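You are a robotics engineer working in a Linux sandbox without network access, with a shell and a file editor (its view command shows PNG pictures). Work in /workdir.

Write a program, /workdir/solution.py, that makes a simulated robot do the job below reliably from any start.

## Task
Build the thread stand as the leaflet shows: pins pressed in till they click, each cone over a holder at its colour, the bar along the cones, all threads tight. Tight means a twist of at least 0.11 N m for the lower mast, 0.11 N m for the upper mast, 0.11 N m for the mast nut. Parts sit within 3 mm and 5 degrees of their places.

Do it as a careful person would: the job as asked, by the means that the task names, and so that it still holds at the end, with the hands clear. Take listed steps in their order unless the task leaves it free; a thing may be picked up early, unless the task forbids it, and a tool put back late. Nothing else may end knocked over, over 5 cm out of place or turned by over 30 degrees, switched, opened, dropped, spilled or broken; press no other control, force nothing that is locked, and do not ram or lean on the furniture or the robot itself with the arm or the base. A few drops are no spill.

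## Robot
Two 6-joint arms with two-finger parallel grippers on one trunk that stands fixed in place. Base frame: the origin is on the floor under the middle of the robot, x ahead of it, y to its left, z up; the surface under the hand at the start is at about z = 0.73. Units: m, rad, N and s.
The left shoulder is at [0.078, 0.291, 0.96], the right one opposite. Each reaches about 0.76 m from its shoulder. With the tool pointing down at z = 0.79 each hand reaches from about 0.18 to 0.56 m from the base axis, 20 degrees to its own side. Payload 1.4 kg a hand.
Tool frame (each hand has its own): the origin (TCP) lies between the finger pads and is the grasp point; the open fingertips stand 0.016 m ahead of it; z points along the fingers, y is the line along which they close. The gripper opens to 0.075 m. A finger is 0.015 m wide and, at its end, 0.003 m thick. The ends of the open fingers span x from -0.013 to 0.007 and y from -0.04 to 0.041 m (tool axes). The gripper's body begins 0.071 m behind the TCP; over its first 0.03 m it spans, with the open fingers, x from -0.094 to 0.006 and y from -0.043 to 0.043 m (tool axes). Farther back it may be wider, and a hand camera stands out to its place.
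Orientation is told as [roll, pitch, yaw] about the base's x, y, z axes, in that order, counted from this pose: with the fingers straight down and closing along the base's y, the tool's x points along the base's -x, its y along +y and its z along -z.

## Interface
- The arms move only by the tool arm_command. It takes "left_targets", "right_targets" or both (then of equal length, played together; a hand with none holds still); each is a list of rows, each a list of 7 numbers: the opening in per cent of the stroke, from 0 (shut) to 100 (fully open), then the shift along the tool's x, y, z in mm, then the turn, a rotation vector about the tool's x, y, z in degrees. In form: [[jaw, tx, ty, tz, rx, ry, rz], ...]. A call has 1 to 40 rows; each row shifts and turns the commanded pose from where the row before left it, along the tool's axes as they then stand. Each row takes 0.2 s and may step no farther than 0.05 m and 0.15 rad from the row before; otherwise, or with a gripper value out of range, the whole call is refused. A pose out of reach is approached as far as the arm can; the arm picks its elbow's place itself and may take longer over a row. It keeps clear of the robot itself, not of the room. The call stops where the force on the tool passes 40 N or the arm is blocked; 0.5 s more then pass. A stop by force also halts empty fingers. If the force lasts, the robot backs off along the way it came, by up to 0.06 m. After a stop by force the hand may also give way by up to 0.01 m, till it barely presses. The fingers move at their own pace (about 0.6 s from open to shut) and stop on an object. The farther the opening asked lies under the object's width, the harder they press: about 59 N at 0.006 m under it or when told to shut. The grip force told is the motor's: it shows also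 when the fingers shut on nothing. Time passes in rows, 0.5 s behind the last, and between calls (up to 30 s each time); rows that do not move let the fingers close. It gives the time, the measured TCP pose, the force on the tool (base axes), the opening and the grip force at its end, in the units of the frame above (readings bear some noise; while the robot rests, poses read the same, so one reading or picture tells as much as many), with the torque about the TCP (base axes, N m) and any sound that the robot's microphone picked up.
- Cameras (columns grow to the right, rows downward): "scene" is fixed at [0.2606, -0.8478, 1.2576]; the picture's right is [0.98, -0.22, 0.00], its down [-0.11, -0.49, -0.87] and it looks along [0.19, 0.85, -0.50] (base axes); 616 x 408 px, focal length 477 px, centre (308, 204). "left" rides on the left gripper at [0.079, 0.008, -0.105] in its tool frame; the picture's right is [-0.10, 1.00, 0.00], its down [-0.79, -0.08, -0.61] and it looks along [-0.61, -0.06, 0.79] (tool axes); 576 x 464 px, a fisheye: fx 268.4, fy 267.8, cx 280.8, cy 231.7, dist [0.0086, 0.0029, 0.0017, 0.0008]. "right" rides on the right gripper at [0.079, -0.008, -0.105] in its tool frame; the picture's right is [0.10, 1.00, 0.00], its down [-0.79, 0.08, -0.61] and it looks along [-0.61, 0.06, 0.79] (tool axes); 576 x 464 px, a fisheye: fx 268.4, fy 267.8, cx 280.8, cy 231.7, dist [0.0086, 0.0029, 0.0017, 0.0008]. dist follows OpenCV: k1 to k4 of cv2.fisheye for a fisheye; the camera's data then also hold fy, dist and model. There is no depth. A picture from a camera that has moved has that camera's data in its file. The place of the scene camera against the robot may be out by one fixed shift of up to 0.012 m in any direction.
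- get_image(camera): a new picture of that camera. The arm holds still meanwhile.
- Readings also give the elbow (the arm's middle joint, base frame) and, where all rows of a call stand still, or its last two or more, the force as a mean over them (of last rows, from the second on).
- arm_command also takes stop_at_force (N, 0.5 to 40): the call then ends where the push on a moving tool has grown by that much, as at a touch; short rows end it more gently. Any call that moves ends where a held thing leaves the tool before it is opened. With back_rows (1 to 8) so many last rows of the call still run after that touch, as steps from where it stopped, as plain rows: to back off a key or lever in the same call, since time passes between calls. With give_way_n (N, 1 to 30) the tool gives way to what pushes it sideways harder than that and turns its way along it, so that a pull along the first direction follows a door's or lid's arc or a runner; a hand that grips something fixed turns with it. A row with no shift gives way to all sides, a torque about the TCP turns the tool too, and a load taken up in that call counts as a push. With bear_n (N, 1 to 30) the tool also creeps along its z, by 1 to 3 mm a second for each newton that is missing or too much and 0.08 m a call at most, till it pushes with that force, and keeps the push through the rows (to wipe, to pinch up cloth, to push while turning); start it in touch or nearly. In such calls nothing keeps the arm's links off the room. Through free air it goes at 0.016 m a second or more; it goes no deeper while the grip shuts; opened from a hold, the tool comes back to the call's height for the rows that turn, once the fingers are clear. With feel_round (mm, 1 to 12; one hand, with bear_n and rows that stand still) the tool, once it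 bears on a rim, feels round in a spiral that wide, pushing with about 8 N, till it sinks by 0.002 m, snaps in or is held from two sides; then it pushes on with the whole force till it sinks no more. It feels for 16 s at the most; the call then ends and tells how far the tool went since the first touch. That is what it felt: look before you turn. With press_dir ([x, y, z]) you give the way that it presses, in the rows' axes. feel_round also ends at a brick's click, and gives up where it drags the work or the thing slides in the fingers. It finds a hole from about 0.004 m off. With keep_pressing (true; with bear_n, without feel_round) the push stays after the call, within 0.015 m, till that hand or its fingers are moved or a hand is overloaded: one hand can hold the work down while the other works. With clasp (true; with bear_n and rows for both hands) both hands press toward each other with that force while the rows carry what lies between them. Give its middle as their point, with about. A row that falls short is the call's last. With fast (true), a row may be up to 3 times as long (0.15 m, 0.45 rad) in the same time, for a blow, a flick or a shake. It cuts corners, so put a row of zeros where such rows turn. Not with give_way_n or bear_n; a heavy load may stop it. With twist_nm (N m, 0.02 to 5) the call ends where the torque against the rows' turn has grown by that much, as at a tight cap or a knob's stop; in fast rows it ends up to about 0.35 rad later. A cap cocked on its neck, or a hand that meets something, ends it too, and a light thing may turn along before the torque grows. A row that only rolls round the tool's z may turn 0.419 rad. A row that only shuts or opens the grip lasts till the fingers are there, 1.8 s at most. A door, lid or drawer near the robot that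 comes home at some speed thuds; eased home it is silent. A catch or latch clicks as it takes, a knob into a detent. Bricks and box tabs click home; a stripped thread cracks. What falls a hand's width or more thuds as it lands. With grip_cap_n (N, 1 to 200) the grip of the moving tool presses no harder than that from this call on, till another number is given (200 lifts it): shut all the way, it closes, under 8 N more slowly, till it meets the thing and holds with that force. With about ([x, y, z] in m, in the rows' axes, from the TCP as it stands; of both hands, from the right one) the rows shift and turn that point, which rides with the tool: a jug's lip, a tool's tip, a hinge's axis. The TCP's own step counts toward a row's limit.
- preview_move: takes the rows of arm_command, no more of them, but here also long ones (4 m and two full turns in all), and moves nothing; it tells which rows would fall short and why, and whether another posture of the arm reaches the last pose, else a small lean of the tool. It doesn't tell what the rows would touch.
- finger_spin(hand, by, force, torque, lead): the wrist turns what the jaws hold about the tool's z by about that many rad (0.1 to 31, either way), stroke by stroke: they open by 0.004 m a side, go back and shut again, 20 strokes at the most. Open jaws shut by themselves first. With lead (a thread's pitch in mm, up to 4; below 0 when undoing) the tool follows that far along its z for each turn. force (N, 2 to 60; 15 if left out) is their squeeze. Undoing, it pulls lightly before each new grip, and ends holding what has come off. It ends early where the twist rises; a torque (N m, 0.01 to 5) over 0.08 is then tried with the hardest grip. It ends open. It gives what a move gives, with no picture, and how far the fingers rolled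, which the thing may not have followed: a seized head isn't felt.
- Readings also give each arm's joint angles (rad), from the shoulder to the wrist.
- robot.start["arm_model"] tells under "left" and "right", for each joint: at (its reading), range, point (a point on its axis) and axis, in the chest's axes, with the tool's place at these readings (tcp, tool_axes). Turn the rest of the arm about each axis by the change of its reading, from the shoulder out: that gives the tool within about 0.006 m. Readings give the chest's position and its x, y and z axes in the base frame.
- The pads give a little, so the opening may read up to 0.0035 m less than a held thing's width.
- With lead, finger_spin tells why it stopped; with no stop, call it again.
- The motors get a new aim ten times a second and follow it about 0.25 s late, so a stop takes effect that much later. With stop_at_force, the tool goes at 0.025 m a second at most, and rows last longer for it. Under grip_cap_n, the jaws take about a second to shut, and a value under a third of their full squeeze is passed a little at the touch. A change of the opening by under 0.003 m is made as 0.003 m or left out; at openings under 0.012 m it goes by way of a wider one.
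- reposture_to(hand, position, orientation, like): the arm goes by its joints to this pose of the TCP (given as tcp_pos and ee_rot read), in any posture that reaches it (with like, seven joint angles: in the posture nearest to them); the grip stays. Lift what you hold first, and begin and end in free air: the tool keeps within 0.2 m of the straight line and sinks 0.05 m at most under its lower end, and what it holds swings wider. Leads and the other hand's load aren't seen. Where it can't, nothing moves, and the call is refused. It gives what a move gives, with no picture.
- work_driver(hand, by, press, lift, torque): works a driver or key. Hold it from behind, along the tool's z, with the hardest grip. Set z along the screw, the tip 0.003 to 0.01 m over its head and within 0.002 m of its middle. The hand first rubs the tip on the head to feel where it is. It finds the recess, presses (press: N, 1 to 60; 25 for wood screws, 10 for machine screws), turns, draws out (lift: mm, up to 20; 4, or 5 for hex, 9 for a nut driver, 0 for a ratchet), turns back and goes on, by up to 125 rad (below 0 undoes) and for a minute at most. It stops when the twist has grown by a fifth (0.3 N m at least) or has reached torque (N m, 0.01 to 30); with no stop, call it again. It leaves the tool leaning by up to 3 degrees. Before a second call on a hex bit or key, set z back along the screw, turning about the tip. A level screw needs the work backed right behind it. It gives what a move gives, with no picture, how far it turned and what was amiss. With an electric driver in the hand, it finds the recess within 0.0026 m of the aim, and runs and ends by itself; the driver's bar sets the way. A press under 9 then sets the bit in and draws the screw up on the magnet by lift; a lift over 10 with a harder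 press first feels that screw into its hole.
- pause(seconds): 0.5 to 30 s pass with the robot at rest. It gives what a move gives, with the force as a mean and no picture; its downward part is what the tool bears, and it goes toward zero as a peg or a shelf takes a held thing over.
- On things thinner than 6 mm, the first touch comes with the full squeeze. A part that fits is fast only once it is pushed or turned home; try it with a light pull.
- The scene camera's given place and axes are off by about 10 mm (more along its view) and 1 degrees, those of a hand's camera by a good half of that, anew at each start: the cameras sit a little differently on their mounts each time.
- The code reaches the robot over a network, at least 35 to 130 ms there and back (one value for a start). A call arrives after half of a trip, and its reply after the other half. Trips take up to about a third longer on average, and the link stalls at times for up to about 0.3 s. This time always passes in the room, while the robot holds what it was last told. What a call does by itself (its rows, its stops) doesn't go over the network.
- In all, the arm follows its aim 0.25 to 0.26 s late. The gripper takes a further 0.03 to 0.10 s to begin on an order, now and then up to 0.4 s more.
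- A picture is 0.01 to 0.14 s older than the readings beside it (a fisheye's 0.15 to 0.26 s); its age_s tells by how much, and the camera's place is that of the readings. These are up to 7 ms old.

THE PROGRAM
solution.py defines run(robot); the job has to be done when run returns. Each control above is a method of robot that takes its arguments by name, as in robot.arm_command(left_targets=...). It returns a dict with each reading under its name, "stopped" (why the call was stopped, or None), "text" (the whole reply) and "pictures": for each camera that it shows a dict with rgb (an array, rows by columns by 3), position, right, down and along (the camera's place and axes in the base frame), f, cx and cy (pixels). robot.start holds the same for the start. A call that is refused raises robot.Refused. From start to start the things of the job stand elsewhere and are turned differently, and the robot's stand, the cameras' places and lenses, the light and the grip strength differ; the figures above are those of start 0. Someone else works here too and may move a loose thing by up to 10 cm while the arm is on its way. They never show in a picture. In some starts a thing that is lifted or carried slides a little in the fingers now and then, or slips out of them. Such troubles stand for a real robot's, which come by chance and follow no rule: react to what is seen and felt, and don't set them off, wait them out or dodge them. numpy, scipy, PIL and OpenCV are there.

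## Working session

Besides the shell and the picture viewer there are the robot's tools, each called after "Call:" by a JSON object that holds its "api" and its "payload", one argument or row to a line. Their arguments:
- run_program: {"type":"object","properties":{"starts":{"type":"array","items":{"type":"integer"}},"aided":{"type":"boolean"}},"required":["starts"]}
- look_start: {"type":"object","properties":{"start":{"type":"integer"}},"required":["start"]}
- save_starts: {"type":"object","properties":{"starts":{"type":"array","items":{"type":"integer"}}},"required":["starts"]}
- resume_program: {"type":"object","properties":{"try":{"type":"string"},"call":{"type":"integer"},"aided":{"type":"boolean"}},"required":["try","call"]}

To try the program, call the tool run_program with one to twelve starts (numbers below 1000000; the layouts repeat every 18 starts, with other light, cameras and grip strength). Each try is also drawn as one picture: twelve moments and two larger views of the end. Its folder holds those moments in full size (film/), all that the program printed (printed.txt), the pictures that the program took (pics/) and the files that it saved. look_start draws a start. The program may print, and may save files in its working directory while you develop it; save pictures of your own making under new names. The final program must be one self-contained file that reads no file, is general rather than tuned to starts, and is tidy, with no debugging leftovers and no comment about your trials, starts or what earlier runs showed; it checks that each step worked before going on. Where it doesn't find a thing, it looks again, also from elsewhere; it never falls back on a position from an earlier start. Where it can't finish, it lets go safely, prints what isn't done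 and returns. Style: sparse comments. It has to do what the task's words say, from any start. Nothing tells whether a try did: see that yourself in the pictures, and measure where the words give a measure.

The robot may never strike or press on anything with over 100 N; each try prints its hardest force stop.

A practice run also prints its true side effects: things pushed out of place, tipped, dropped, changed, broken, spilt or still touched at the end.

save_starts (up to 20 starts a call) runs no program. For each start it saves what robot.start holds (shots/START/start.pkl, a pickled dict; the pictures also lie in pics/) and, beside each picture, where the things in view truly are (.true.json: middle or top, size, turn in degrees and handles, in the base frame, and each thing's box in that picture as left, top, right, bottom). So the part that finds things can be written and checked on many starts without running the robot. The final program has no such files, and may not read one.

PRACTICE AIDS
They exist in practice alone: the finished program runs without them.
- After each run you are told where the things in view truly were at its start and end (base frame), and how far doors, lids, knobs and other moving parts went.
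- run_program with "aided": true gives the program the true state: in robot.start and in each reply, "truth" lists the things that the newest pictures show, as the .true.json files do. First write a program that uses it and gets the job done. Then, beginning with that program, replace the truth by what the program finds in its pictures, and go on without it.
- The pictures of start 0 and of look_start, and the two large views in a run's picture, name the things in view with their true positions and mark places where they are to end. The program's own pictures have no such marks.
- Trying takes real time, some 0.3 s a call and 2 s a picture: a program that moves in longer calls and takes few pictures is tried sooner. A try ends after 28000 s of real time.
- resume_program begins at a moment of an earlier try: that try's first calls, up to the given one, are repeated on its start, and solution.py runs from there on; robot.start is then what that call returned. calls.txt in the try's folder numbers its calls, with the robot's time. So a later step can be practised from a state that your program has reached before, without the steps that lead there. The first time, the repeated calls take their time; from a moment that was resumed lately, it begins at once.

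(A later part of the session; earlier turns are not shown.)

```bash
cd /workdir; cat src/40_arm.py src/50_plan.py
```

```text
# ---------------------------------------------------------------- the arms

STROKE = 0.075
STRAIGHT = 0.3
REACH = np.array([0.5, 0.45, 0.4, 0.22, 0.18, 0.1])
STIFFNESS = np.array([80, 80, 80, 10, 10, 10])
APEX = np.array([(0.0036, -0.0404, 0.016), (0.0036, 0.0404, 0.016)])


class Calibration:
    """Where a hand and its camera truly are, given the joint readings."""
    # joint offsets, sag under gravity, play of the first two joints, arm's foot, flange, camera
    SIGMA = np.r_[[0.015] * 3, [0.035] * 3, 0.0005, 0.001, 0.002, 0.0005, 0.002, [0.003] * 3, [0.015] * 3,
                  [0.0006] * 3, [0.004] * 3, [0.005] * 3, [0.009] * 3]
    MEAN = np.r_[[0] * 6, 0.0005, 0.001, 0.001, 0.002, 0.005, [0] * 18]

    def __init__(self, kin, lens, mount):
        self.kin, self.lens, self.nominal, self.tips = kin, lens, mount, None
        self.set(self.MEAN)

    def set(self, x):
        self.x = x
        self.foot = shift(*self.kin.foot) @ twist(x[11:17]) @ shift(*-self.kin.foot)
        self.flange, self.mount = twist(x[17:23]), self.nominal @ twist(x[23:29])

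    def terms(self, q, way):
        """How the first eleven parameters turn each joint."""
        T, P, A = self.kin.chain(q)
        weights = [(1.5, (P[1] + P[2]) / 2), (1.0, (P[2] + P[3]) / 2), (1.55, (P[4] + T[:3, 3]) * 0.5)]
        load = [sum(9.81 * m * (A[j, 1] * (c - P[j])[0] - A[j, 0] * (c - P[j])[1]) for m, c in weights[j - 1:])
                for j in (1, 2, 3)]
        M = np.eye(6, 11)
        M[[1, 2, 3], [6, 7, 8]] = load
        M[0, 9], M[1, 10] = -way, math.tanh(load[0] / 0.3)
        return M

    def tool(self, q, way=0.0):
        return self.foot @ self.kin.fk(q + self.terms(q, way) @ self.x[:11]) @ self.flange

    def camera(self, q, way):
        """The camera's pose, and how it moves with the parameters (a twist in the base frame)."""
        M = self.terms(q, way)
        T, P, A = self.kin.chain(q + M @ self.x[:11])
        T = self.foot @ T @ self.flange
        J = np.hstack([np.vstack([np.cross(P, A).T, A.T]) @ M, adjoint(shift(*self.kin.foot)),
                       adjoint(T), adjoint(T @ self.mount)])
        return T @ self.mount, J


def calibrate(arms, sightings):
    """Fits the arms' errors to their fingertips and to sightings of the base; those of a group saw it in one place."""
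    groups = sorted({s.group for s in sightings})
    places = {s.group: s.view.T @ s.seen for s in sightings}
    places = {g: flat(*T[:2, 3], yaw_of(T)) for g, T in places.items()}
    n = len(Calibration.SIGMA)
    for _ in range(8):
        size = n * len(arms) + 3 * len(groups)
        H, b = np.eye(size), np.zeros(size)
        for k, arm in enumerate(arms):
            cal, own = arm.cal, np.arange(n) + n * k
            H[own, own] = cal.SIGMA ** -2
            b[own] = (cal.MEAN - cal.x) / cal.SIGMA ** 2
            if cal.tips is not None:
                pixels = [cal.lens.pixels(tf(inv(cal.mount @ twist(d)), APEX)).ravel()
                          for d in np.vstack([np.zeros(6), 1e-5 * np.eye(6)])]
                J = (np.array(pixels[1:]) - pixels[0]).T / 1e-5
                H[np.ix_(own[23:], own[23:])] += J.T @ J / 0.5 ** 2
                b[own[23:]] += J.T @ (cal.tips.ravel() - pixels[0]) / 0.5 ** 2
        for s in sightings:
            arm, B = s.view.arm, places[s.group]
            camera, J = arm.cal.camera(s.view.q, s.view.way)
            r = untwist(inv(s.seen) @ inv(camera) @ B)
            J = np.hstack([adjoint(inv(B)) @ J, -np.eye(6)[:, [0, 1, 5]]])
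            own = np.r_[np.arange(n) + n * arms.index(arm), np.arange(3) + n * len(arms) + 3 * groups.index(s.group)]
            s.misfit = r @ s.weight @ r
            W = s.weight / (1 + s.misfit / 20)
            H[np.ix_(own, own)] += J.T @ W @ J
            b[own] += J.T @ W @ r
        step = np.linalg.solve(H, b)
        for k, arm in enumerate(arms):
            arm.cal.set(arm.cal.x + step[n * k:n * k + n])
        for g, move in zip(groups, step[n * len(arms):].reshape(-1, 3)):
            places[g] = places[g] @ flat(*move, z=0)
    return places


class Sighting:
    """Where the base lay in one picture."""

    def __init__(self, view, fit, group):
        self.view, self.seen, self.group, self.misfit = view, inv(view.T) @ fit.T, group, 0.0
        cov = 2 * np.linalg.inv(fit.info + np.eye(6)) + camera_doubt(view, fit.T, 0.0006, 0.002)
        self.weight = np.linalg.inv(cov)


class Arm:
    def __init__(self, robot, name):
        start = robot.start
        self.robot, self.name = robot, name
        self.kin = Kinematics(start["arm_model"][name], np.array(start["chest position"]))
        self.q, self.way = self.kin.q0, 0.0
        self.read(start)
        lens = View(start["pictures"][name])
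        self.cal = Calibration(self.kin, lens, inv(self.reading) @ lens.T)
        self.command, self.jaw = self.reading, STROKE
        self.lag = np.array([[4, 10, 8, 6, 8, 7], [-4, -11, -7, -8, -7, -6]]) / 1000
        self.held, self.grip = None, None

    def read(self, reply):
        def get(key):
            return np.array(reply[f"{self.name}_{key}"])
        self.reading = pose(Rot.from_euler("xyz", get("ee_rot")).as_matrix() @ DOWN, get("tcp_pos"))
        q, coarse = self.kin.ik(self.reading), get("joint angles")[[0, 1, 3, 4, 5, 6]]
        if q is None or np.abs(q - coarse).max() > 0.01:
            q = coarse
        self.way = float(np.clip(self.way + (q[0] - self.q[0]) / 0.002, -1, 1))
        self.q, self.force, self.moment = q, get("contact_force"), get("moment")
        self.width, self.squeeze = float(get("grip_width")), float(get("grip_force"))
        self.text, self.stopped = reply["text"], reply["stopped"]

    @property
    def T(self):
        return self.cal.tool(self.q, self.way)

    def bearing(self, p):
        return math.atan2(p[1] - self.kin.foot[1], p[0] - self.kin.foot[0])

    def span(self, p):
        return norm((p - self.kin.foot)[:2])

    def balls(self, Q, width=None, load=True):
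        """Spheres that fill the arm, the hand and what it holds, for some postures."""
        Q = np.atleast_2d(Q)
        T, P, _ = self.kin.chain(Q + self.cal.terms(Q[len(Q) // 2], 0) @ self.cal.x[:11])
        hand = hand_balls(max(self.width, self.jaw) if width is None else width, self.cal.mount)
        if self.held and load:
            hand = np.vstack([hand, np.c_[tf(self.grip, self.held.shape.balls[:, :3]), self.held.shape.balls[:, 3]]])
        links = [(P[:, j] + s * (P[:, j + 1] - P[:, j]))[:, None] for j, parts in ((1, 4), (2, 6), (3, 2))
                 for s in np.arange(1, parts + 1) / parts]
        X = np.concatenate([*links, hand[:, :3] @ T[:, :3, :3].transpose(0, 2, 1) + T[:, None, :3, 3]], 1)
        return tf(self.cal.foot, X), np.r_[[0.045] * len(links), hand[:, 3]]

    def solve(self, T, margin=0.03):
        """The joint readings at which the hand truly has the pose T."""
        aim = T
        for _ in range(3):
            q = self.kin.ik(aim)
            if q is None:
                if aim is not T:
                    return None
                aim = self.reading @ inv(self.T) @ T
                continue
            aim = T @ inv(self.cal.tool(q, self.way)) @ self.kin.fk(q)
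        return self.kin.ik(aim, margin)

    def play(self, poses, jaws=None, **options):
        """Commands these poses, a row each. Tells whether all rows ran."""
        jaws = [self.jaw] * len(poses) if jaws is None else jaws
        for first in range(0, len(poses), 40):
            part, rows = poses[first:first + 40], []
            for before, T, jaw in zip([self.command] + part, part, jaws[first:]):
                step = untwist(inv(before) @ T)
                rows.append([float(np.clip(jaw / STROKE * 100, 0, 100)), *map(float, step[:3] * 1000),
                             *map(float, step[3:] / DEG)])
            try:
                self.read(self.robot.arm_command(**{self.name + "_targets": rows}, **options))
            except self.robot.Refused as refusal:
                raise Trouble(f"a move of the {self.name} arm was refused: {refusal}") from refusal
            self.command, self.jaw = T, jaw
            ran, lost = not self.stopped and "out of reach" not in self.text, "left the tool" in self.text
            if not ran:
                if "now the measured one" not in self.text:
                    self.realign()
                self.command = self.reading
            if self.held and not self.jaw and (lost or not self.holds(self.held.shape)):
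                name, self.held = self.held.name, None
                raise Trouble(f"the {name} slipped out of the {self.name} hand")
            if not ran:
                return False
        return True

    def holds(self, shape):
        return -0.0065 < self.width - HOLDS[shape].across < 0.003 + 0.007 * (shape in (CONE, HOLDER))

    def realign(self):
        """Makes the robot's aim known again after it fell short."""
        T = self.reading
        angles = Rot.from_matrix(T[:3, :3] @ DOWN).as_euler("xyz")
        try:
            self.read(self.robot.reposture_to(hand=self.name, position=T[:3, 3].tolist(), orientation=angles.tolist()))
        except self.robot.Refused:
            rows = [[self.jaw / STROKE * 100, 0, 0, -0.5, 0, 0, 0]] * 4
            self.read(self.robot.arm_command(**{self.name + "_targets": rows}, stop_at_force=0.5))

    def steps(self, waypoints, pace):
        """Postures from the present one through the waypoints, a row apart, easing out at the end."""
        path = [self.q]
        for q in waypoints:
            T = self.kin.fk(np.linspace(path[-1], q, 9))
            moves = np.array([untwist(inv(a) @ b) for a, b in zip(T, T[1:])])
            size = 8 * max(norm(moves[:, :3], axis=1).max() / pace, norm(moves[:, 3:], axis=1).max() / min(0.135, 5 * pace))
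            path += list(np.linspace(path[-1], q, int(size) + 2)[1:]) + [q] * int(size > 3 and q is not waypoints[-1])
        last = path.pop()
        if np.abs(last - path[-1]) @ REACH > 0.006:
            path += [path[-1] + share * (last - path[-1]) for share in (0.55, 0.85)]
        return np.array(path + [last])

    def lead(self, path, slack=0.002):
        """The commands for a path: each joint that has to move is led by what friction holds it back."""
        rest = self.lag.mean(0)
        commands, way = [], np.zeros(6)
        for k in range(1, len(path)):
            ahead = path[min(k + 1, len(path) - 1)] - path[k - 1]
            far = np.abs(path[-1] - path[0]) + np.ptp(path, axis=0) > 2 * slack
            way = np.where(far & (np.abs(ahead) > 1e-4), np.sign(ahead), way)
            commands.append(path[k] + np.where(way > 0, self.lag[0], np.where(way < 0, self.lag[1], rest)))
        return np.array(commands), way

    def rows_to(self, commands):
        poses = [self.command]
        low = np.maximum(self.kin.limit[:, 0] + 0.005, [-9, -9, STRAIGHT, -9, -9, -9])
        for T in self.kin.fk(np.clip(commands, low, self.kin.limit[:, 1] - 0.005)):
            step = untwist(inv(poses[-1]) @ T)
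            n = int(max(norm(step[:3]) / 0.049, norm(step[3:]) / 0.148)) + 1
            poses += [poses[-1] @ twist(step * k / n) for k in range(1, n)] + [T]
        return poses[1:]

    def follow(self, waypoints, pace=0.035, learn=True, push=None, **options):
        """Moves through some postures. push is a point of the tool and a force that it exerts meanwhile."""
        path = self.steps(waypoints, pace)
        commands, way = self.lead(path)
        if push:
            commands += [self.strain(q, *push) for q in path[1:]]
        poses = self.rows_to(commands)
        ran = self.play(poses + poses[-1:], **options)
        if ran and learn and not push:
            lag = commands[-1] - self.q
            for side, sign in enumerate((1, -1)):
                seen = (way == sign) & (np.abs(self.q - path[0]) > 0.002)
                stuck = (way == sign) & ~seen
                self.lag[side] += np.where(seen, 0.5 * (lag - self.lag[side]), np.where(stuck, 0.0015 * sign, 0))
            self.lag = np.clip(self.lag, -0.035, 0.035)
        return ran

    def postures(self, poses):
        path = [self.solve(T, 0.01) for T in poses]
        if any(q is None for q in path):
            raise Trouble(f"a move is out of the {self.name} arm's reach")
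        return path

    def slide(self, T, pace=0.012, **options):
        """Moves the hand in a straight line."""
        start = self.T
        step = untwist(inv(start) @ T)
        n = int(max(norm(step[:3]) / 0.02, norm(step[3:]) / 0.1)) + 1
        return self.follow(self.postures([start @ twist(step * k / n) for k in range(1, n + 1)]), pace, **options)

    def settle(self, T, tolerance=0.001, point=(0, 0, 0), tries=6, upright=0.4):
        """Nudges the joints till a point of the tool is where the pose T puts it; height counts less."""
        goal, scale = tf(T, point), np.array([1, 1, upright, 0.06, 0.06, 0.04])
        for attempt in range(tries + 1):
            now = self.T
            error = np.r_[goal - tf(now, point), untwist(T @ inv(now))[3:]] * scale
            if norm(error) < tolerance or attempt == tries:
                break
            _, P, A = self.kin.chain(self.q)
            J = np.vstack([np.cross(A, tf(now, point) - P).T, A.T]) * scale[:, None]
            best = (np.inf, None)
            for mask in range(1, 64):
                use = np.array([mask >> j & 1 for j in range(6)], bool)
                dq = np.zeros(6)
                dq[use] = np.linalg.lstsq(J[:, use], error, rcond=None)[0]
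                cost = norm(error - J @ dq) ** 2 + norm(J[:, use] * 0.0025) ** 2
                if cost < best[0] and np.abs(dq[use]).min() > 0.002 and np.abs(dq).max() < 0.15:
                    best = (cost, dq)
            if best[1] is None or not self.follow([self.q + best[1]]):
                break
        return norm(error)

    def strain(self, q, point, force):
        """How far the commands have to lie beyond q for a point of the tool to exert this force."""
        T, P, A = self.kin.chain(q)
        return np.cross(A, tf(T, point) - P) @ force / STIFFNESS

    def bear(self, T, point, force, rows=3):
        """Exerts a force at the pose T without the soft joints giving way sideways."""
        q = self.postures([T])[0]
        goal = q + self.lag.mean(0) + self.strain(q, point, force)
        start = self.kin.ik(self.command)
        return self.play(self.rows_to([*np.linspace(goal if start is None else start, goal, rows + 1)[1:], goal]))

    def set_jaw(self, width):
        """Takes the push off the joints, then opens or shuts the fingers."""
        poses = self.rows_to([self.q + self.lag.mean(0)] * 2)
        self.play(poses + poses[-1:] * 2, [self.jaw] * len(poses) + [width] * 2)
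# ---------------------------------------------------------------- keeping clear

CHEST = [Thing("slab", Block(0.335, 0.87, 0, 0.14), flat(0, 0)), Thing("pole", Block(0.12, 0.08, 0, 0.7), flat(0, 0))]
# The work area: a wall may stand to its left, other things to its right, and the leaflet leans back from its far end.
Bounds = namedtuple("Bounds", "left right far")


class Room:
    """What one arm has to keep clear of."""

    def __init__(self, arm, other, things, bounds, width=None, load=True):
        self.arm, self.bounds, self.width, self.load = arm, bounds, width, load
        self.solids = Solids(CHEST + [t for t in things if t is not arm.held and (not other or t is not other.held)])
        self.other = other.balls(other.q) if other else None

    def clearance(self, Q):
        X, r = self.arm.balls(Q, self.width, self.load)
        gap = X[..., 2] - TABLE
        low = (gap < 0.34) | (X[..., 0] < 0.15)
        gap[low] = np.minimum(gap[low], self.solids.distance(X[low]))
        left, right, far = self.bounds
        beside = np.maximum(X[..., 1] - right, X[..., 2] - TABLE - 0.28)
        behind = np.maximum(0.8 * (far - X[..., 0]) + 0.58 * (X[..., 2] - TABLE), X[..., 2] - TABLE - 0.28)
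        gap = np.min([gap, left - X[..., 1], beside, behind], axis=0)
        own = np.concatenate([X[:, :3], np.tile(self.arm.kin.foot + np.outer([0, 0.04], UP), (len(X), 1, 1))], 1)
        gap[:, 12:] = np.minimum(gap[:, 12:], norm(X[:, 12:, None] - own[:, None], axis=-1).min(-1) - 0.055)
        if self.other:
            Y, s = self.other[0][0], self.other[1]
            apart = np.sqrt(np.maximum((X ** 2).sum(-1)[..., None] + (Y ** 2).sum(-1) - 2 * X @ Y.T, 0))
            gap = np.minimum(gap, (apart - s).min(-1) - 0.03)
        return (gap - r).min(-1)

    def above(self, q):
        """Some postures that lift the hand from where q has it."""
        T = self.arm.kin.fk(q)
        out = unit(T[:3, 3] * (1, 1, 0) - self.arm.kin.foot * (1, 1, 0))
        for rise, back in ((0.03, 0), (0.07, 0), (0.13, 0), (0.2, 0.03), (0.03, 0.06), (0.1, 0.08), (0.2, 0.12)):
            for tip in (0, 0.15, 0.3, 0.5):
                lifted = self.arm.kin.ik(pose(rotv(np.cross(out, UP) * tip) @ T[:3, :3],
                                              T[:3, 3] + rise * UP - back * out), 0.05)
                if lifted is not None:
                    yield lifted
                    break

    def route(self, goal, margin=0.025):
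        """Waypoints to a posture, or None."""
        kin, rng = self.arm.kin, np.random.default_rng(1)
        ends = np.array([self.arm.q, goal])
        tips, given = kin.fk(ends)[:, :3, 3], self.clearance(ends) - 0.002

        def free(a, b):
            Q = np.linspace(a, b, int(np.abs(a - b) @ REACH / 0.012) + 2)
            away = norm(kin.fk(Q)[:, None, :3, 3] - tips, axis=-1)
            need = np.minimum((given + 0.12 * away).min(1), margin)
            return all(np.all(self.clearance(Q[k::4]) >= need[k::4]) for k in range(min(4, len(Q))))

        if free(*ends):
            return [goal]
        nodes = [*ends, *self.above(ends[0]), *self.above(goal)]
        for _ in range(40):
            p = tips[0] + rng.random() * (tips[1] - tips[0]) + rng.normal(0, 0.07, 3)
            p[2] = rng.uniform(0.95, 1.2)
            q = kin.ik(tool_pose(p, self.arm.bearing(p) + rng.normal(0, 0.4), rng.uniform(0.2, 1.1)), 0.05)
            nodes += [] if q is None else [q]
        nodes = np.array(nodes)
        nodes = nodes[(np.arange(len(nodes)) < 2) | (self.clearance(nodes) > min(given.min(), margin))]
        cost, checked = np.abs(nodes[:, None] - nodes) @ REACH + 0.1, {(0, 1): False}
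        cost[0, 1] = cost[1, 0] = 0
        for _ in range(150):
            before = dijkstra(cost, indices=0, return_predecessors=True)[1]
            if before[1] < 0:
                return None
            path = [1]
            while path[0]:
                path.insert(0, before[path[0]])
            for a, b in zip(path, path[1:]):
                if (a, b) not in checked:
                    checked[a, b] = checked[b, a] = free(nodes[a], nodes[b])
                if not checked[a, b]:
                    cost[a, b] = cost[b, a] = 0
                    break
            else:
                return list(nodes[path[1:]])
        return None
```

```bash
cd /workdir; cat src/60_job.py src/70_handle.py
```

```text
# ---------------------------------------------------------------- moving and looking

# Where a hand goes for an overview: x, y to its own side, z, heading to its own side, tilt.
SURVEY = ((0.27, 0.12, 1.01, -0.1, 0.05), (0.4, 0.12, 1.05, -0.1, 0.55), (0.39, 0.33, 1.05, 0.05, 0.5),
          (0.28, 0.33, 1.02, 0.25, 0.05))
UNSEEN = Thing("unseen parts", Block(0.7, 1.3, 0, 0.15), flat(0.52, 0))


class Worker:
    def __init__(self, robot):
        self.robot = robot
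        self.arms = self.left, self.right = Arm(robot, "left"), Arm(robot, "right")
        self.base = Thing("cone stand base", Base(), flat(0.6, 0, math.pi / 2))
        self.things, self.sightings, self.ground, self.pending, self.unsure = [], [], None, None, True
        X, r = self.left.balls(self.left.q)
        self.bounds = Bounds(max(0.47, (X[0, :, 1] + r).max() + 0.01), -0.6, 0.55)

    def other(self, arm):
        return self.right if arm is self.left else self.left

    def room(self, arm, but=(), alone=False, **hand):
        things = [t for t in self.things if t not in but] + [UNSEEN] * self.unsure
        return Room(arm, None if alone else self.other(arm), things, self.bounds, **hand)

    def go(self, arm, q):
        route = None if q is None else self.room(arm).route(q)
        if route is None:
            raise Trouble(f"the {arm.name} hand has no free way")
        if not arm.follow(route, 0.025 if arm.held else 0.04):
            raise Trouble(f"the {arm.name} arm was stopped on its way")

    def rest(self, arm):
        side = np.sign(arm.kin.foot[1])
        p, heading = np.array([0.33, 0.35 * side, 1.03]), 0.15 * side
        if arm.held:
            p[2] += 0.02
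        q = arm.solve(tool_pose(p, heading, 0.4))
        if np.abs(q - arm.q).max() > 0.1:
            self.go(arm, q)

    def look(self, arm):
        view = View(self.robot.get_image(camera=arm.name)["pictures"][arm.name])
        view.arm, view.q, view.way = arm, arm.q, arm.way
        view.hands = [(a, a.q, a.way, a.width, a.held, a.grip) for a in self.arms]
        for a in self.arms:
            if a.held:
                a.held.T = a.T @ a.grip
        self.cover(view)
        return view

    def cover(self, view):
        """Poses a view by the newest calibration, and notes what hides what in it."""
        view.T, view.covers = view.arm.cal.tool(view.q, view.way) @ view.arm.cal.mount, []
        places = {thing: thing.T for thing in self.things}
        for arm, q, way, width, held, grip in view.hands:
            view.cover("hand", arm.cal.tool(q, way), finger_slices(width))
            if held:
                places[held] = arm.cal.tool(q, way) @ grip
        for thing, T in places.items():
            view.cover(thing, T, thing.shape.slices)

    def survey(self, offset=0.0):
        """Pictures of the whole work area from high up."""
        views = []
        for arm in self.arms:
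            if arm.held:
                continue
            self.rest(self.other(arm))
            side, arm.jaw = np.sign(arm.kin.foot[1]), STROKE
            for x, y, z, heading, tilt in SURVEY:
                for lift in (0, 0.06):
                    p = (x + offset / 2 - lift, (y - offset) * side, z + lift)
                    q = arm.solve(tool_pose(p, (heading + 3 * offset) * side, tilt + lift))
                    if q is not None and self.room(arm).clearance(q)[0] > 0.03:
                        self.go(arm, q)
                        views.append(self.look(arm))
                        break
        return views

    def refit(self, thing, view, slack=0.003, turn=0.02, doubt=1.0):
        """Fits a resting thing near where it is held to be; the base is fitted with what is fast in it."""
        things = [thing] + [t for t in self.things if thing is self.base and t.seat is not None and t.shape in FAST]
        cov = level_spread(thing.T, slack, 0.0002, 0.001, turn)
        return Fit([view], things, thing.T, cov + camera_doubt(view, thing.T, 0.001 * doubt, 0.004 * doubt))

    def move_base(self, T):
        self.base.T = flat(*T[:2, 3], yaw_of(T))
        for thing in self.things:
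            if thing.seat is not None:
                thing.T = self.base.T @ thing.seat

    def spot_base(self, view):
        """The base's fits, either way round, in a view whose pose is only roughly known."""
        for _, T in itertools.islice(standing([view], bare_table([view]), self.base.shape, "plate"), 1):
            for yaw in (0, math.pi):
                guess = flat(*T[:2, 3], yaw_of(T) % math.pi + yaw)
                for scale in (1, 0.7, 0.4):
                    ray = np.r_[unit(tf(inv(guess), view.T[:3, 3])), 0, 0, 0]
                    cov = spread(0.012, 0.004, 0.002, 0.04, 0.035, 0.03) + np.outer(ray, ray) * 0.03 ** 2
                    fit = Fit([view], [self.base], guess, cov * scale ** 2)
                    guess = fit.T
                yield fit
        view.forget()

    def find_base(self):
        """Finds the base in an overview and takes a first measure of the arms' errors from it."""
        for offset in (0, 0.07, -0.05):
            self.things = []
            found = [(view, fits) for view in self.survey(offset) for fits in [list(self.spot_base(view))] if fits]
            way = int(np.argmax([sum(fits[k].score ** 4 * fits[k].count for _, fits in found) for k in (0, 1)]))
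            dev_note(self, "base", " ".join("%s%.2f/%.2f" % (v.arm.name[0], f[way].score, f[1 - way].score) for v, f in found))  #dev
            found = [(view, fits[way]) for view, fits in found if fits[way].score > 0.6 and fits[way].count > 150]
            if {view.arm for view, _ in found} == set(self.arms):
                break
        else:
            raise Trouble("the base isn't in sight")
        for view, fit in found:
            self.base.T = fit.T
        self.base.shape.order = label_order([(view, fit.T) for view, fit in found])
        self.things, self.sightings = [self.base], [Sighting(view, fit, 0) for view, fit in found]
        self.move_base(calibrate(self.arms, self.sightings)[0])
        far = tf(self.base.T, corners(-0.195, 0.195, -0.055, 0.055, 0))[:, 0].max() + 0.04
        self.bounds = self.bounds._replace(far=max(far, self.bounds.far))

    def calibration_looks(self, arm, count):
        """Postures with the base in view that tell most about the arm's errors."""
        rng, room, found = np.random.default_rng(len(self.sightings)), self.room(arm), []
        for _ in range(500):
            aim = tf(self.base.T, (rng.uniform(-0.1, 0.1), rng.uniform(-0.04, 0.04), PLATE))
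            T = tool_pose(aim, arm.bearing(aim) + rng.uniform(-1.4, 1.4), rng.uniform(0, 0.8))
            T = T @ twist([0, 0, 0, rng.uniform(-0.25, 0.25), 0, 0])
            ray = T[:3, :3] @ (-0.4, 0, 0.92)
            T[:3, 3] = aim - ray * (rng.uniform(0.87, 1.0) - aim[2]) / max(-ray[2], 0.45)
            q = arm.solve(T, 0.1) if ray[2] < -0.45 else None
            if q is not None and room.clearance(q)[0] > 0.04:
                camera, J = arm.cal.camera(q, 0)
                found.append((q, np.diag([1000] * 3 + [300] * 3) @ adjoint(inv(camera)) @ J))
        H, chosen = np.diag(Calibration.SIGMA ** -2), []
        for _ in range(min(count, len(found))):
            cov = np.linalg.inv(H)
            q, J = found.pop(int(np.argmax([np.linalg.det(np.eye(6) + J @ cov @ J.T) for _, J in found])))
            H += J.T @ J
            chosen.append(q)
        while chosen:
            yield chosen.pop(int(np.argmin(np.abs(np.array(chosen) - arm.q) @ REACH)))

    def calibrate(self, count, doubt):
        """Looks at the base from many sides to learn the arms' errors."""
        group, fresh = len(self.sightings), []
        for arm in self.arms:
            self.rest(self.other(arm))
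            arm.jaw, views = STROKE, []
            for q in self.calibration_looks(arm, count):
                self.go(arm, q)
                views.append(self.look(arm))
                fit = self.refit(self.base, views[-1], 0.004, doubt=doubt)
                views[-1].forget()
                if fit.score > 0.5 and fit.count > 100:
                    fresh.append(Sighting(views[-1], fit, group))
            if sum(s.view.arm is arm for s in fresh) < 0.6 * count:
                raise Trouble("the base isn't where it was")
            if arm.cal.tips is None:
                arm.cal.tips = fingertips(views)
        place = calibrate(self.arms, self.sightings + fresh)[group]
        dev_note(self, "misfits", np.array([s.misfit for s in self.sightings + fresh]))  #dev
        if np.percentile([s.misfit for s in fresh], 75) > 8:
            raise Trouble("the base has moved meanwhile")
        self.sightings += fresh
        self.move_base(place)
        self.base.shape.order = label_order([(s.view, s.view.T @ s.seen) for s in self.sightings])

    def count(self, name):
        return sum(t.name == name for t in self.things)

    def admit(self, views, kind, T, slack):
        """Adds a thing to those known if its edges show near the pose T."""
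        if self.count(kind.name) >= kind.count:
            return
        thing = Thing(kind.name, kind.shape, T)
        score, found = confirm(views, thing, slack)
        thing.T = rested(found, T)
        core = tf(thing.T, thing.shape.core)
        if kind.paint == "steel":
            painted = evidence(views, core, "dark", None)[0].mean() < 0.4
        else:
            painted = evidence(views, core, kind.paint)[0].mean() > 0.2
        apart = all(Solids([t]).distance(core).min() > 0 for t in self.things
                    if t.shape in HOLDS and (t.seat is None or t.shape is thing.shape))
        if score > (0.3 if kind.paint == "wood" else 0.48) and painted and apart:
            self.things.append(thing)
            dev_found(self, thing, score)  #dev
            for view in views:
                self.cover(view)

    def list_things(self, views):
        """Finds the racks and the parts that are neither in the stand nor in a hand."""
        racks = [t for t in self.things if t.shape in (PIN_RACK, MAST_RACK)]
        self.things = [t for t in self.things if t is self.base or t.seat is not None or t in (self.left.held, self.right.held)]
        for view in views:
            self.cover(view)
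        bare = bare_table(views)
        self.locate_base(views, bare)
        if self.pending and not (self.left.held or self.right.held):
            name, seat = self.pending
            for rise in (0, 0.003, 0.006, 0.009) if KINDS[name].shape in (PIN, *THREADED) else (0,):
                self.admit(views, KINDS[name], self.base.T @ shift(seat.x, AXIS_Y, seat.z + rise), 0.0015)
        for kind in KINDS.values():
            if kind.shape in SLOTS:
                rack, places, foot = SLOTS[kind.shape]
                for T in [t.T @ shift(x, 0, foot) for t in self.things if t.name == rack for x in places]:
                    self.admit(views, kind, T, 0.003)
            elif self.count(kind.name) < kind.count:
                allowed = Solids(self.things).distance(cells_at(0.005)) > 0.005
                for _, T in itertools.islice(standing(views, bare, kind.shape, kind.paint, allowed), kind.count + 4):
                    self.admit(views, kind, T, 0.007)
            self.things += [t for t in racks if t.name == kind.name and not self.count(t.name)]

    def locate_base(self, views, bare):
        score, T = confirm(views, self.base, 0.004)
        if score < 0.45:
            fast = [t for t in self.things if t.seat is not None]
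            for view in views:
                view.covers = [c for c in view.covers if c[1] is not self.base and c[1] not in fast]
            for _, T in itertools.islice(standing(views, bare, self.base.shape, "plate"), 1):
                self.move_base(flat(*T[:2, 3], yaw_of(self.base.T) + wrap(yaw_of(T) - yaw_of(self.base.T), math.pi)))
            for view in views:
                self.cover(view)
            score, T = confirm(views, self.base, 0.01)
        dev_note(self, "base found", score, untwist(inv(self.base.T) @ T) * MM)  #dev
        if score < 0.35:
            raise Trouble("the base isn't in sight")
        self.move_base(T)
        for view in views:
            self.cover(view)

    def missing(self):
        return [kind.name for kind in KINDS.values() if self.count(kind.name) < kind.count]

    def take_stock(self):
        """Looks where everything is, and again from elsewhere while something is missing."""
        views = []
        for offset in (0, 0.07, -0.05):
            views = views[-8:] + self.survey(offset)
            self.list_things(views)
            dev_note(self, "missing", self.missing())  #dev
            if not self.missing():
                break
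        if self.ground is None:
            X = np.vstack([tf(t.T, t.shape.balls[:, :3]) for t in self.things])
            self.ground = cv2.convexHull(np.float32(X[:, :2]))
            self.bounds = Bounds(max(self.bounds.left, X[:, 1].max() + 0.07), min(X[:, 1].min() - 0.08, -0.6),
                                 max(self.bounds.far, X[:, 0].max() + 0.03))
        self.unsure = False

    def check_things(self, view):
        """Makes sure that the view shows no bare table where a thing should be."""
        for thing in self.things:
            paint = KINDS[thing.name].paint if thing.name in KINDS else None
            if paint not in (None, "steel") and thing.shape is not LOWER and thing.seat is None \
                    and thing not in (self.left.held, self.right.held) and norm(thing.p - view.T[:3, 3]) < 0.45:
                seen, told = evidence([view], tf(thing.T, thing.shape.core), paint, but=[thing])
                if told.sum() >= 2 and seen.sum() / told.sum() < -0.25:
                    raise Trouble(f"the {thing.name} has been moved")
# ---------------------------------------------------------------- picking and placing

Plan = namedtuple("Plan", "merit arm thing grip heading")
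TILTS = (0.35, 0.5, 0.62, 0.74, 0.86, 0.98)


def nominal_grip(shape, tilt):
    hold = HOLDS[shape]
    return inv(tool_pose((-hold.back, 0, hold.height), 0, tilt))


def hand_pose(grip, p, heading):
    """The hand's pose that stands a part at p."""
    return flat(p[0], p[1], heading, p[2]) @ inv(grip)


def clear_height(shape):
    """How far the hand has to rise for its fingers to be over a part."""
    return shape.height - HOLDS[shape].height + 0.032


class Handler(Worker):
    def loose(self, name):
        return [t for t in self.things if t.name == name and t.seat is None]

    def headings(self, arm, shape, T):
        if shape is BAR:
            return [yaw_of(T), yaw_of(T) + math.pi]
        return arm.bearing(T[:3, 3]) + np.arange(-90, 91, 15) * DEG

    def approach(self, room, grip, p, headings, rise):
        """The merit of the best heading for the hand at a part that stands at p and over it, and that heading."""
        best, arm = (-np.inf, None), room.arm
        for heading in sorted(headings, key=lambda h: abs(wrap(h - arm.bearing(p)))):
            merit = 1 - 0.15 * abs(wrap(heading - arm.bearing(p)))
            if merit < best[0]:
                break
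            ends = [arm.solve(raised(hand_pose(grip, p, heading), dz), 0.07) for dz in (rise, 0.008, 0)]
            if any(q is None for q in ends):
                continue
            gaps = room.clearance([*np.linspace(ends[0], ends[1], int(rise / 0.02) + 2), ends[2]])
            merit -= max(1 - gaps[:-1].min() / 0.014, 0) + max(0.9 - ends[0][2], 0)
            if gaps[:-1].min() > 0.004 and gaps[-1] > 0 and merit > best[0]:
                best = (merit, heading)
        return best

    def swing(self, room, grip, p):
        """The headings, clockwise, through which the hand can turn a part that stands at p."""
        arm, ends = room.arm, []
        for way in (1, -1):
            turn = -0.1
            while turn < 1.15:
                q = arm.solve(hand_pose(grip, p, arm.bearing(p) + way * (turn + 0.1)), 0.1)
                if q is None or room.clearance(q)[0] < 0.008:
                    break
                turn += 0.1
            ends.append(arm.bearing(p) + way * turn)
        return ends

    def room_at(self, arm, thing, p, **hand):
        """The room for a hand with a part at p, without the part and what it is fitted onto."""
        mates = [t for t in self.things if t.seat is not None and t.shape is not CONE and norm((t.p - p)[:2]) < 0.01]
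        return self.room(arm, [thing, *mates], **{"alone": True, "width": HOLDS[thing.shape].gape, "load": False, **hand})

    def placing(self, arm, thing, grip, goal, rise):
        """The merit of setting a part down at the pose goal, and the heading for it."""
        room = self.room_at(arm, thing, goal[:3, 3])
        merit, heading = self.approach(room, grip, goal[:3, 3], self.headings(arm, thing.shape, goal), rise)
        if heading is not None and thing.shape in THREADED and goal[2, 3] > TABLE + PLATE:
            first, last = self.swing(room, grip, goal[:3, 3])
            merit = merit - max(1.8 - (first - last), 0) if first - last > 0.6 else -np.inf
        return merit, heading

    def plan(self, things, goal, rise, arms=None):
        """The best way to take one of these parts to the pose goal (with None: just to take it)."""
        best = Plan(-np.inf, None, None, None, None)
        for arm, tilt in itertools.product(arms or self.arms, TILTS):
            shape, merit = things[0].shape, 1 - 0.5 * tilt
            grip = nominal_grip(shape, tilt)
            near = [t for t in things if arm.span(t.p) < 0.74]
            if arm.held or not near or merit + 1 < best.merit:
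                continue
            if goal is not None:
                merit += self.placing(arm, things[0], grip, goal, rise)[0] - 1
            for thing in near:
                if merit + 1 > best.merit:
                    value, heading = self.approach(self.room_at(arm, thing, thing.p), grip, thing.p,
                                                   self.headings(arm, shape, thing.T), clear_height(shape))
                    if merit + value > best.merit:
                        best = Plan(merit + value, arm, thing, grip, heading)
        return best

    def sight(self, thing, view):
        """Where a resting thing is, as the hand that took this view sees it."""
        fit = self.refit(thing, view)
        if fit.score < 0.5:
            wide = self.refit(thing, view, 0.009, 0.05)
            fit = wide if wide.score > fit.score + 0.1 else fit
        dev_fit(self, "sight", thing, view, fit)  #dev
        if fit.score < 0.3:
            raise Trouble(f"the {thing.name} isn't where it was")
        return fit.T

    def grasp(self, plan):
        _, arm, thing, grip, heading = plan
        shape, hold = thing.shape, HOLDS[thing.shape]
        self.rest(self.other(arm))
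        arm.jaw = hold.gape
        self.go(arm, arm.solve(raised(hand_pose(grip, thing.p, heading), clear_height(shape))))
        view = self.look(arm)
        self.check_things(view)
        T = self.sight(thing, view)
        if shape is BAR:
            heading += wrap(yaw_of(T) - heading, math.pi)
        thing.T = flat(*T[:2, 3], heading, T[2, 3])
        T = thing.T @ inv(grip)
        arm.slide(raised(T, 0.004))
        arm.settle(T, 0.0013, upright=0.8)
        arm.set_jaw(0)
        dev_note(self, "gripped", arm.width * 1000, arm.squeeze, untwist(inv(T) @ arm.T) * MM)  #dev
        if not arm.holds(shape):
            arm.set_jaw(hold.gape)
            raise Trouble(f"the fingers missed the {thing.name}")
        found = inv(arm.T) @ thing.T
        pitch = untwist(found @ inv(grip))[4]
        arm.held, arm.grip = thing, pose(rotv([0, pitch, 0]) @ grip[:3, :3], found[:3, 3] * (1, 0, 1))

    def pick(self, plan):
        self.grasp(plan)
        plan.arm.slide(raised(plan.arm.T, 0.035 if plan.thing.shape is PIN else 0.028), learn=False)

    def regard_held(self, arm, view):
        """Measures how the part sits in the fingers."""
        thing, best = arm.held, None
        A = adjoint(inv(arm.grip))
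        for slide, turn in ((0.0012, 0.015), (0.006, 0.08), (0.008, 0.25)):
            cov = A @ spread(slide, 0.0005, slide, 0.004, turn, 0.004) @ A.T
            fit = Fit([view], [thing], arm.T @ arm.grip, cov)
            best = fit if best is None or fit.score > best.score + 0.08 else best
        dev_fit(self, "held", thing, view, best)  #dev
        if best.score > 0.25:
            thing.T, arm.grip = best.T, inv(arm.T) @ best.T

    def release(self, arm):
        thing = arm.held
        thing.T = arm.T @ arm.grip
        arm.held = None
        arm.set_jaw(HOLDS[thing.shape].gape)
        self.back_off(arm, clear_height(thing.shape))

    def back_off(self, arm, rise):
        start = arm.T
        for back in (0, 0.4, 1):
            T = shift(*(rise * UP - back * rise * unit(start[:3, 2] * LEVEL))) @ start
            if arm.solve(T, 0.06) is not None:
                return arm.slide(T)
        return arm.slide(start @ shift(0, 0, -rise))

    def put_down(self, arm, goal):
        """Stands the held part on the table."""
        thing, p = arm.held, goal[:3, 3]
        heading = self.placing(arm, thing, arm.grip, goal, 0.03)[1]
        if heading is None:
            raise Trouble(f"the {thing.name} can't be put down there")
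        self.rest(self.other(arm))
        self.go(arm, arm.solve(hand_pose(arm.grip, p + 0.03 * UP, heading)))
        self.regard_held(arm, self.look(arm))
        arm.slide(hand_pose(arm.grip, p + 0.003 * UP, heading))
        arm.slide(hand_pose(arm.grip, p - 0.002 * UP, heading), 0.003, push=(arm.grip[:3, 3], -1.5 * UP))
        self.release(arm)
        thing.T = flat(*thing.p[:2], yaw_of(thing.T))
        thing.T = rested(self.sight(thing, self.look(arm)), thing.T)

    def on_table(self, X, margin=0.0):
        """Whether points lie within the ground on which things were found."""
        return np.array([cv2.pointPolygonTest(self.ground, (float(x), float(y)), True) >= margin
                         for x, y in np.reshape(X, (-1, 3))[:, :2]]).reshape(np.shape(X)[:-1])

    def free_spots(self, thing, wish, keep_free=()):
        """Poses on the table with room for a part, the nearest to wish first."""
        solids = Solids([t for t in self.things if t is not thing] + list(keep_free) + CHEST)
        grid = np.mgrid[0.2:0.7:0.025, -0.5:0.5:0.025].reshape(2, -1).T
        grid = np.c_[grid, np.full(len(grid), TABLE)]
        grid = grid[self.on_table(grid) & (solids.distance(grid + 0.008 * UP) > 0.03)]
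        balls = thing.shape.balls[thing.shape.balls[:, 2] < 0.02]
        for p in sorted(grid, key=wish):
            for yaw in np.arange(12) * 15 * DEG if thing.shape is BAR else [0]:
                T = flat(*p[:2], yaw)
                X = tf(T, balls[:, :3])
                if (solids.distance(X) - balls[:, 3]).min() > 0.025 and self.on_table(X[::5], -0.02).all():
                    yield T

    def set_aside(self, thing, wish, keep_free=(), goal=None, rise=0.0):
        """Moves a part to a free spot, from which it can later be taken to goal."""
        holder = [arm for arm in self.arms if arm.held is thing]
        best, was, judged = (-np.inf, None, None), thing.T, 0
        for spot in self.free_spots(thing, wish, keep_free):
            if holder:
                there = Plan(self.placing(holder[0], thing, holder[0].grip, spot, 0.03)[0], holder[0], thing, None, None)
            else:
                there = self.plan([thing], spot, 0.03)
            if there.merit == -np.inf:
                continue
            there.arm.held, held, thing.T = None, there.arm.held, spot
            merit = min(self.plan([thing], goal, rise).merit, there.merit + 0.3)
            there.arm.held, thing.T = held, was
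            judged += 1
            if merit > best[0]:
                best = (merit, there, spot)
            if best[0] > 1.3 - 0.02 * judged:
                break
        merit, there, spot = best
        dev_note(self, "aside", thing.name, merit, judged, spot is not None and (spot[:3, 3], yaw_of(spot), there.arm.name))  #dev
        if spot is None:
            raise Trouble(f"there is no free spot for the {thing.name}")
        if not holder:
            self.pick(there)
        self.put_down(there.arm, spot)
```

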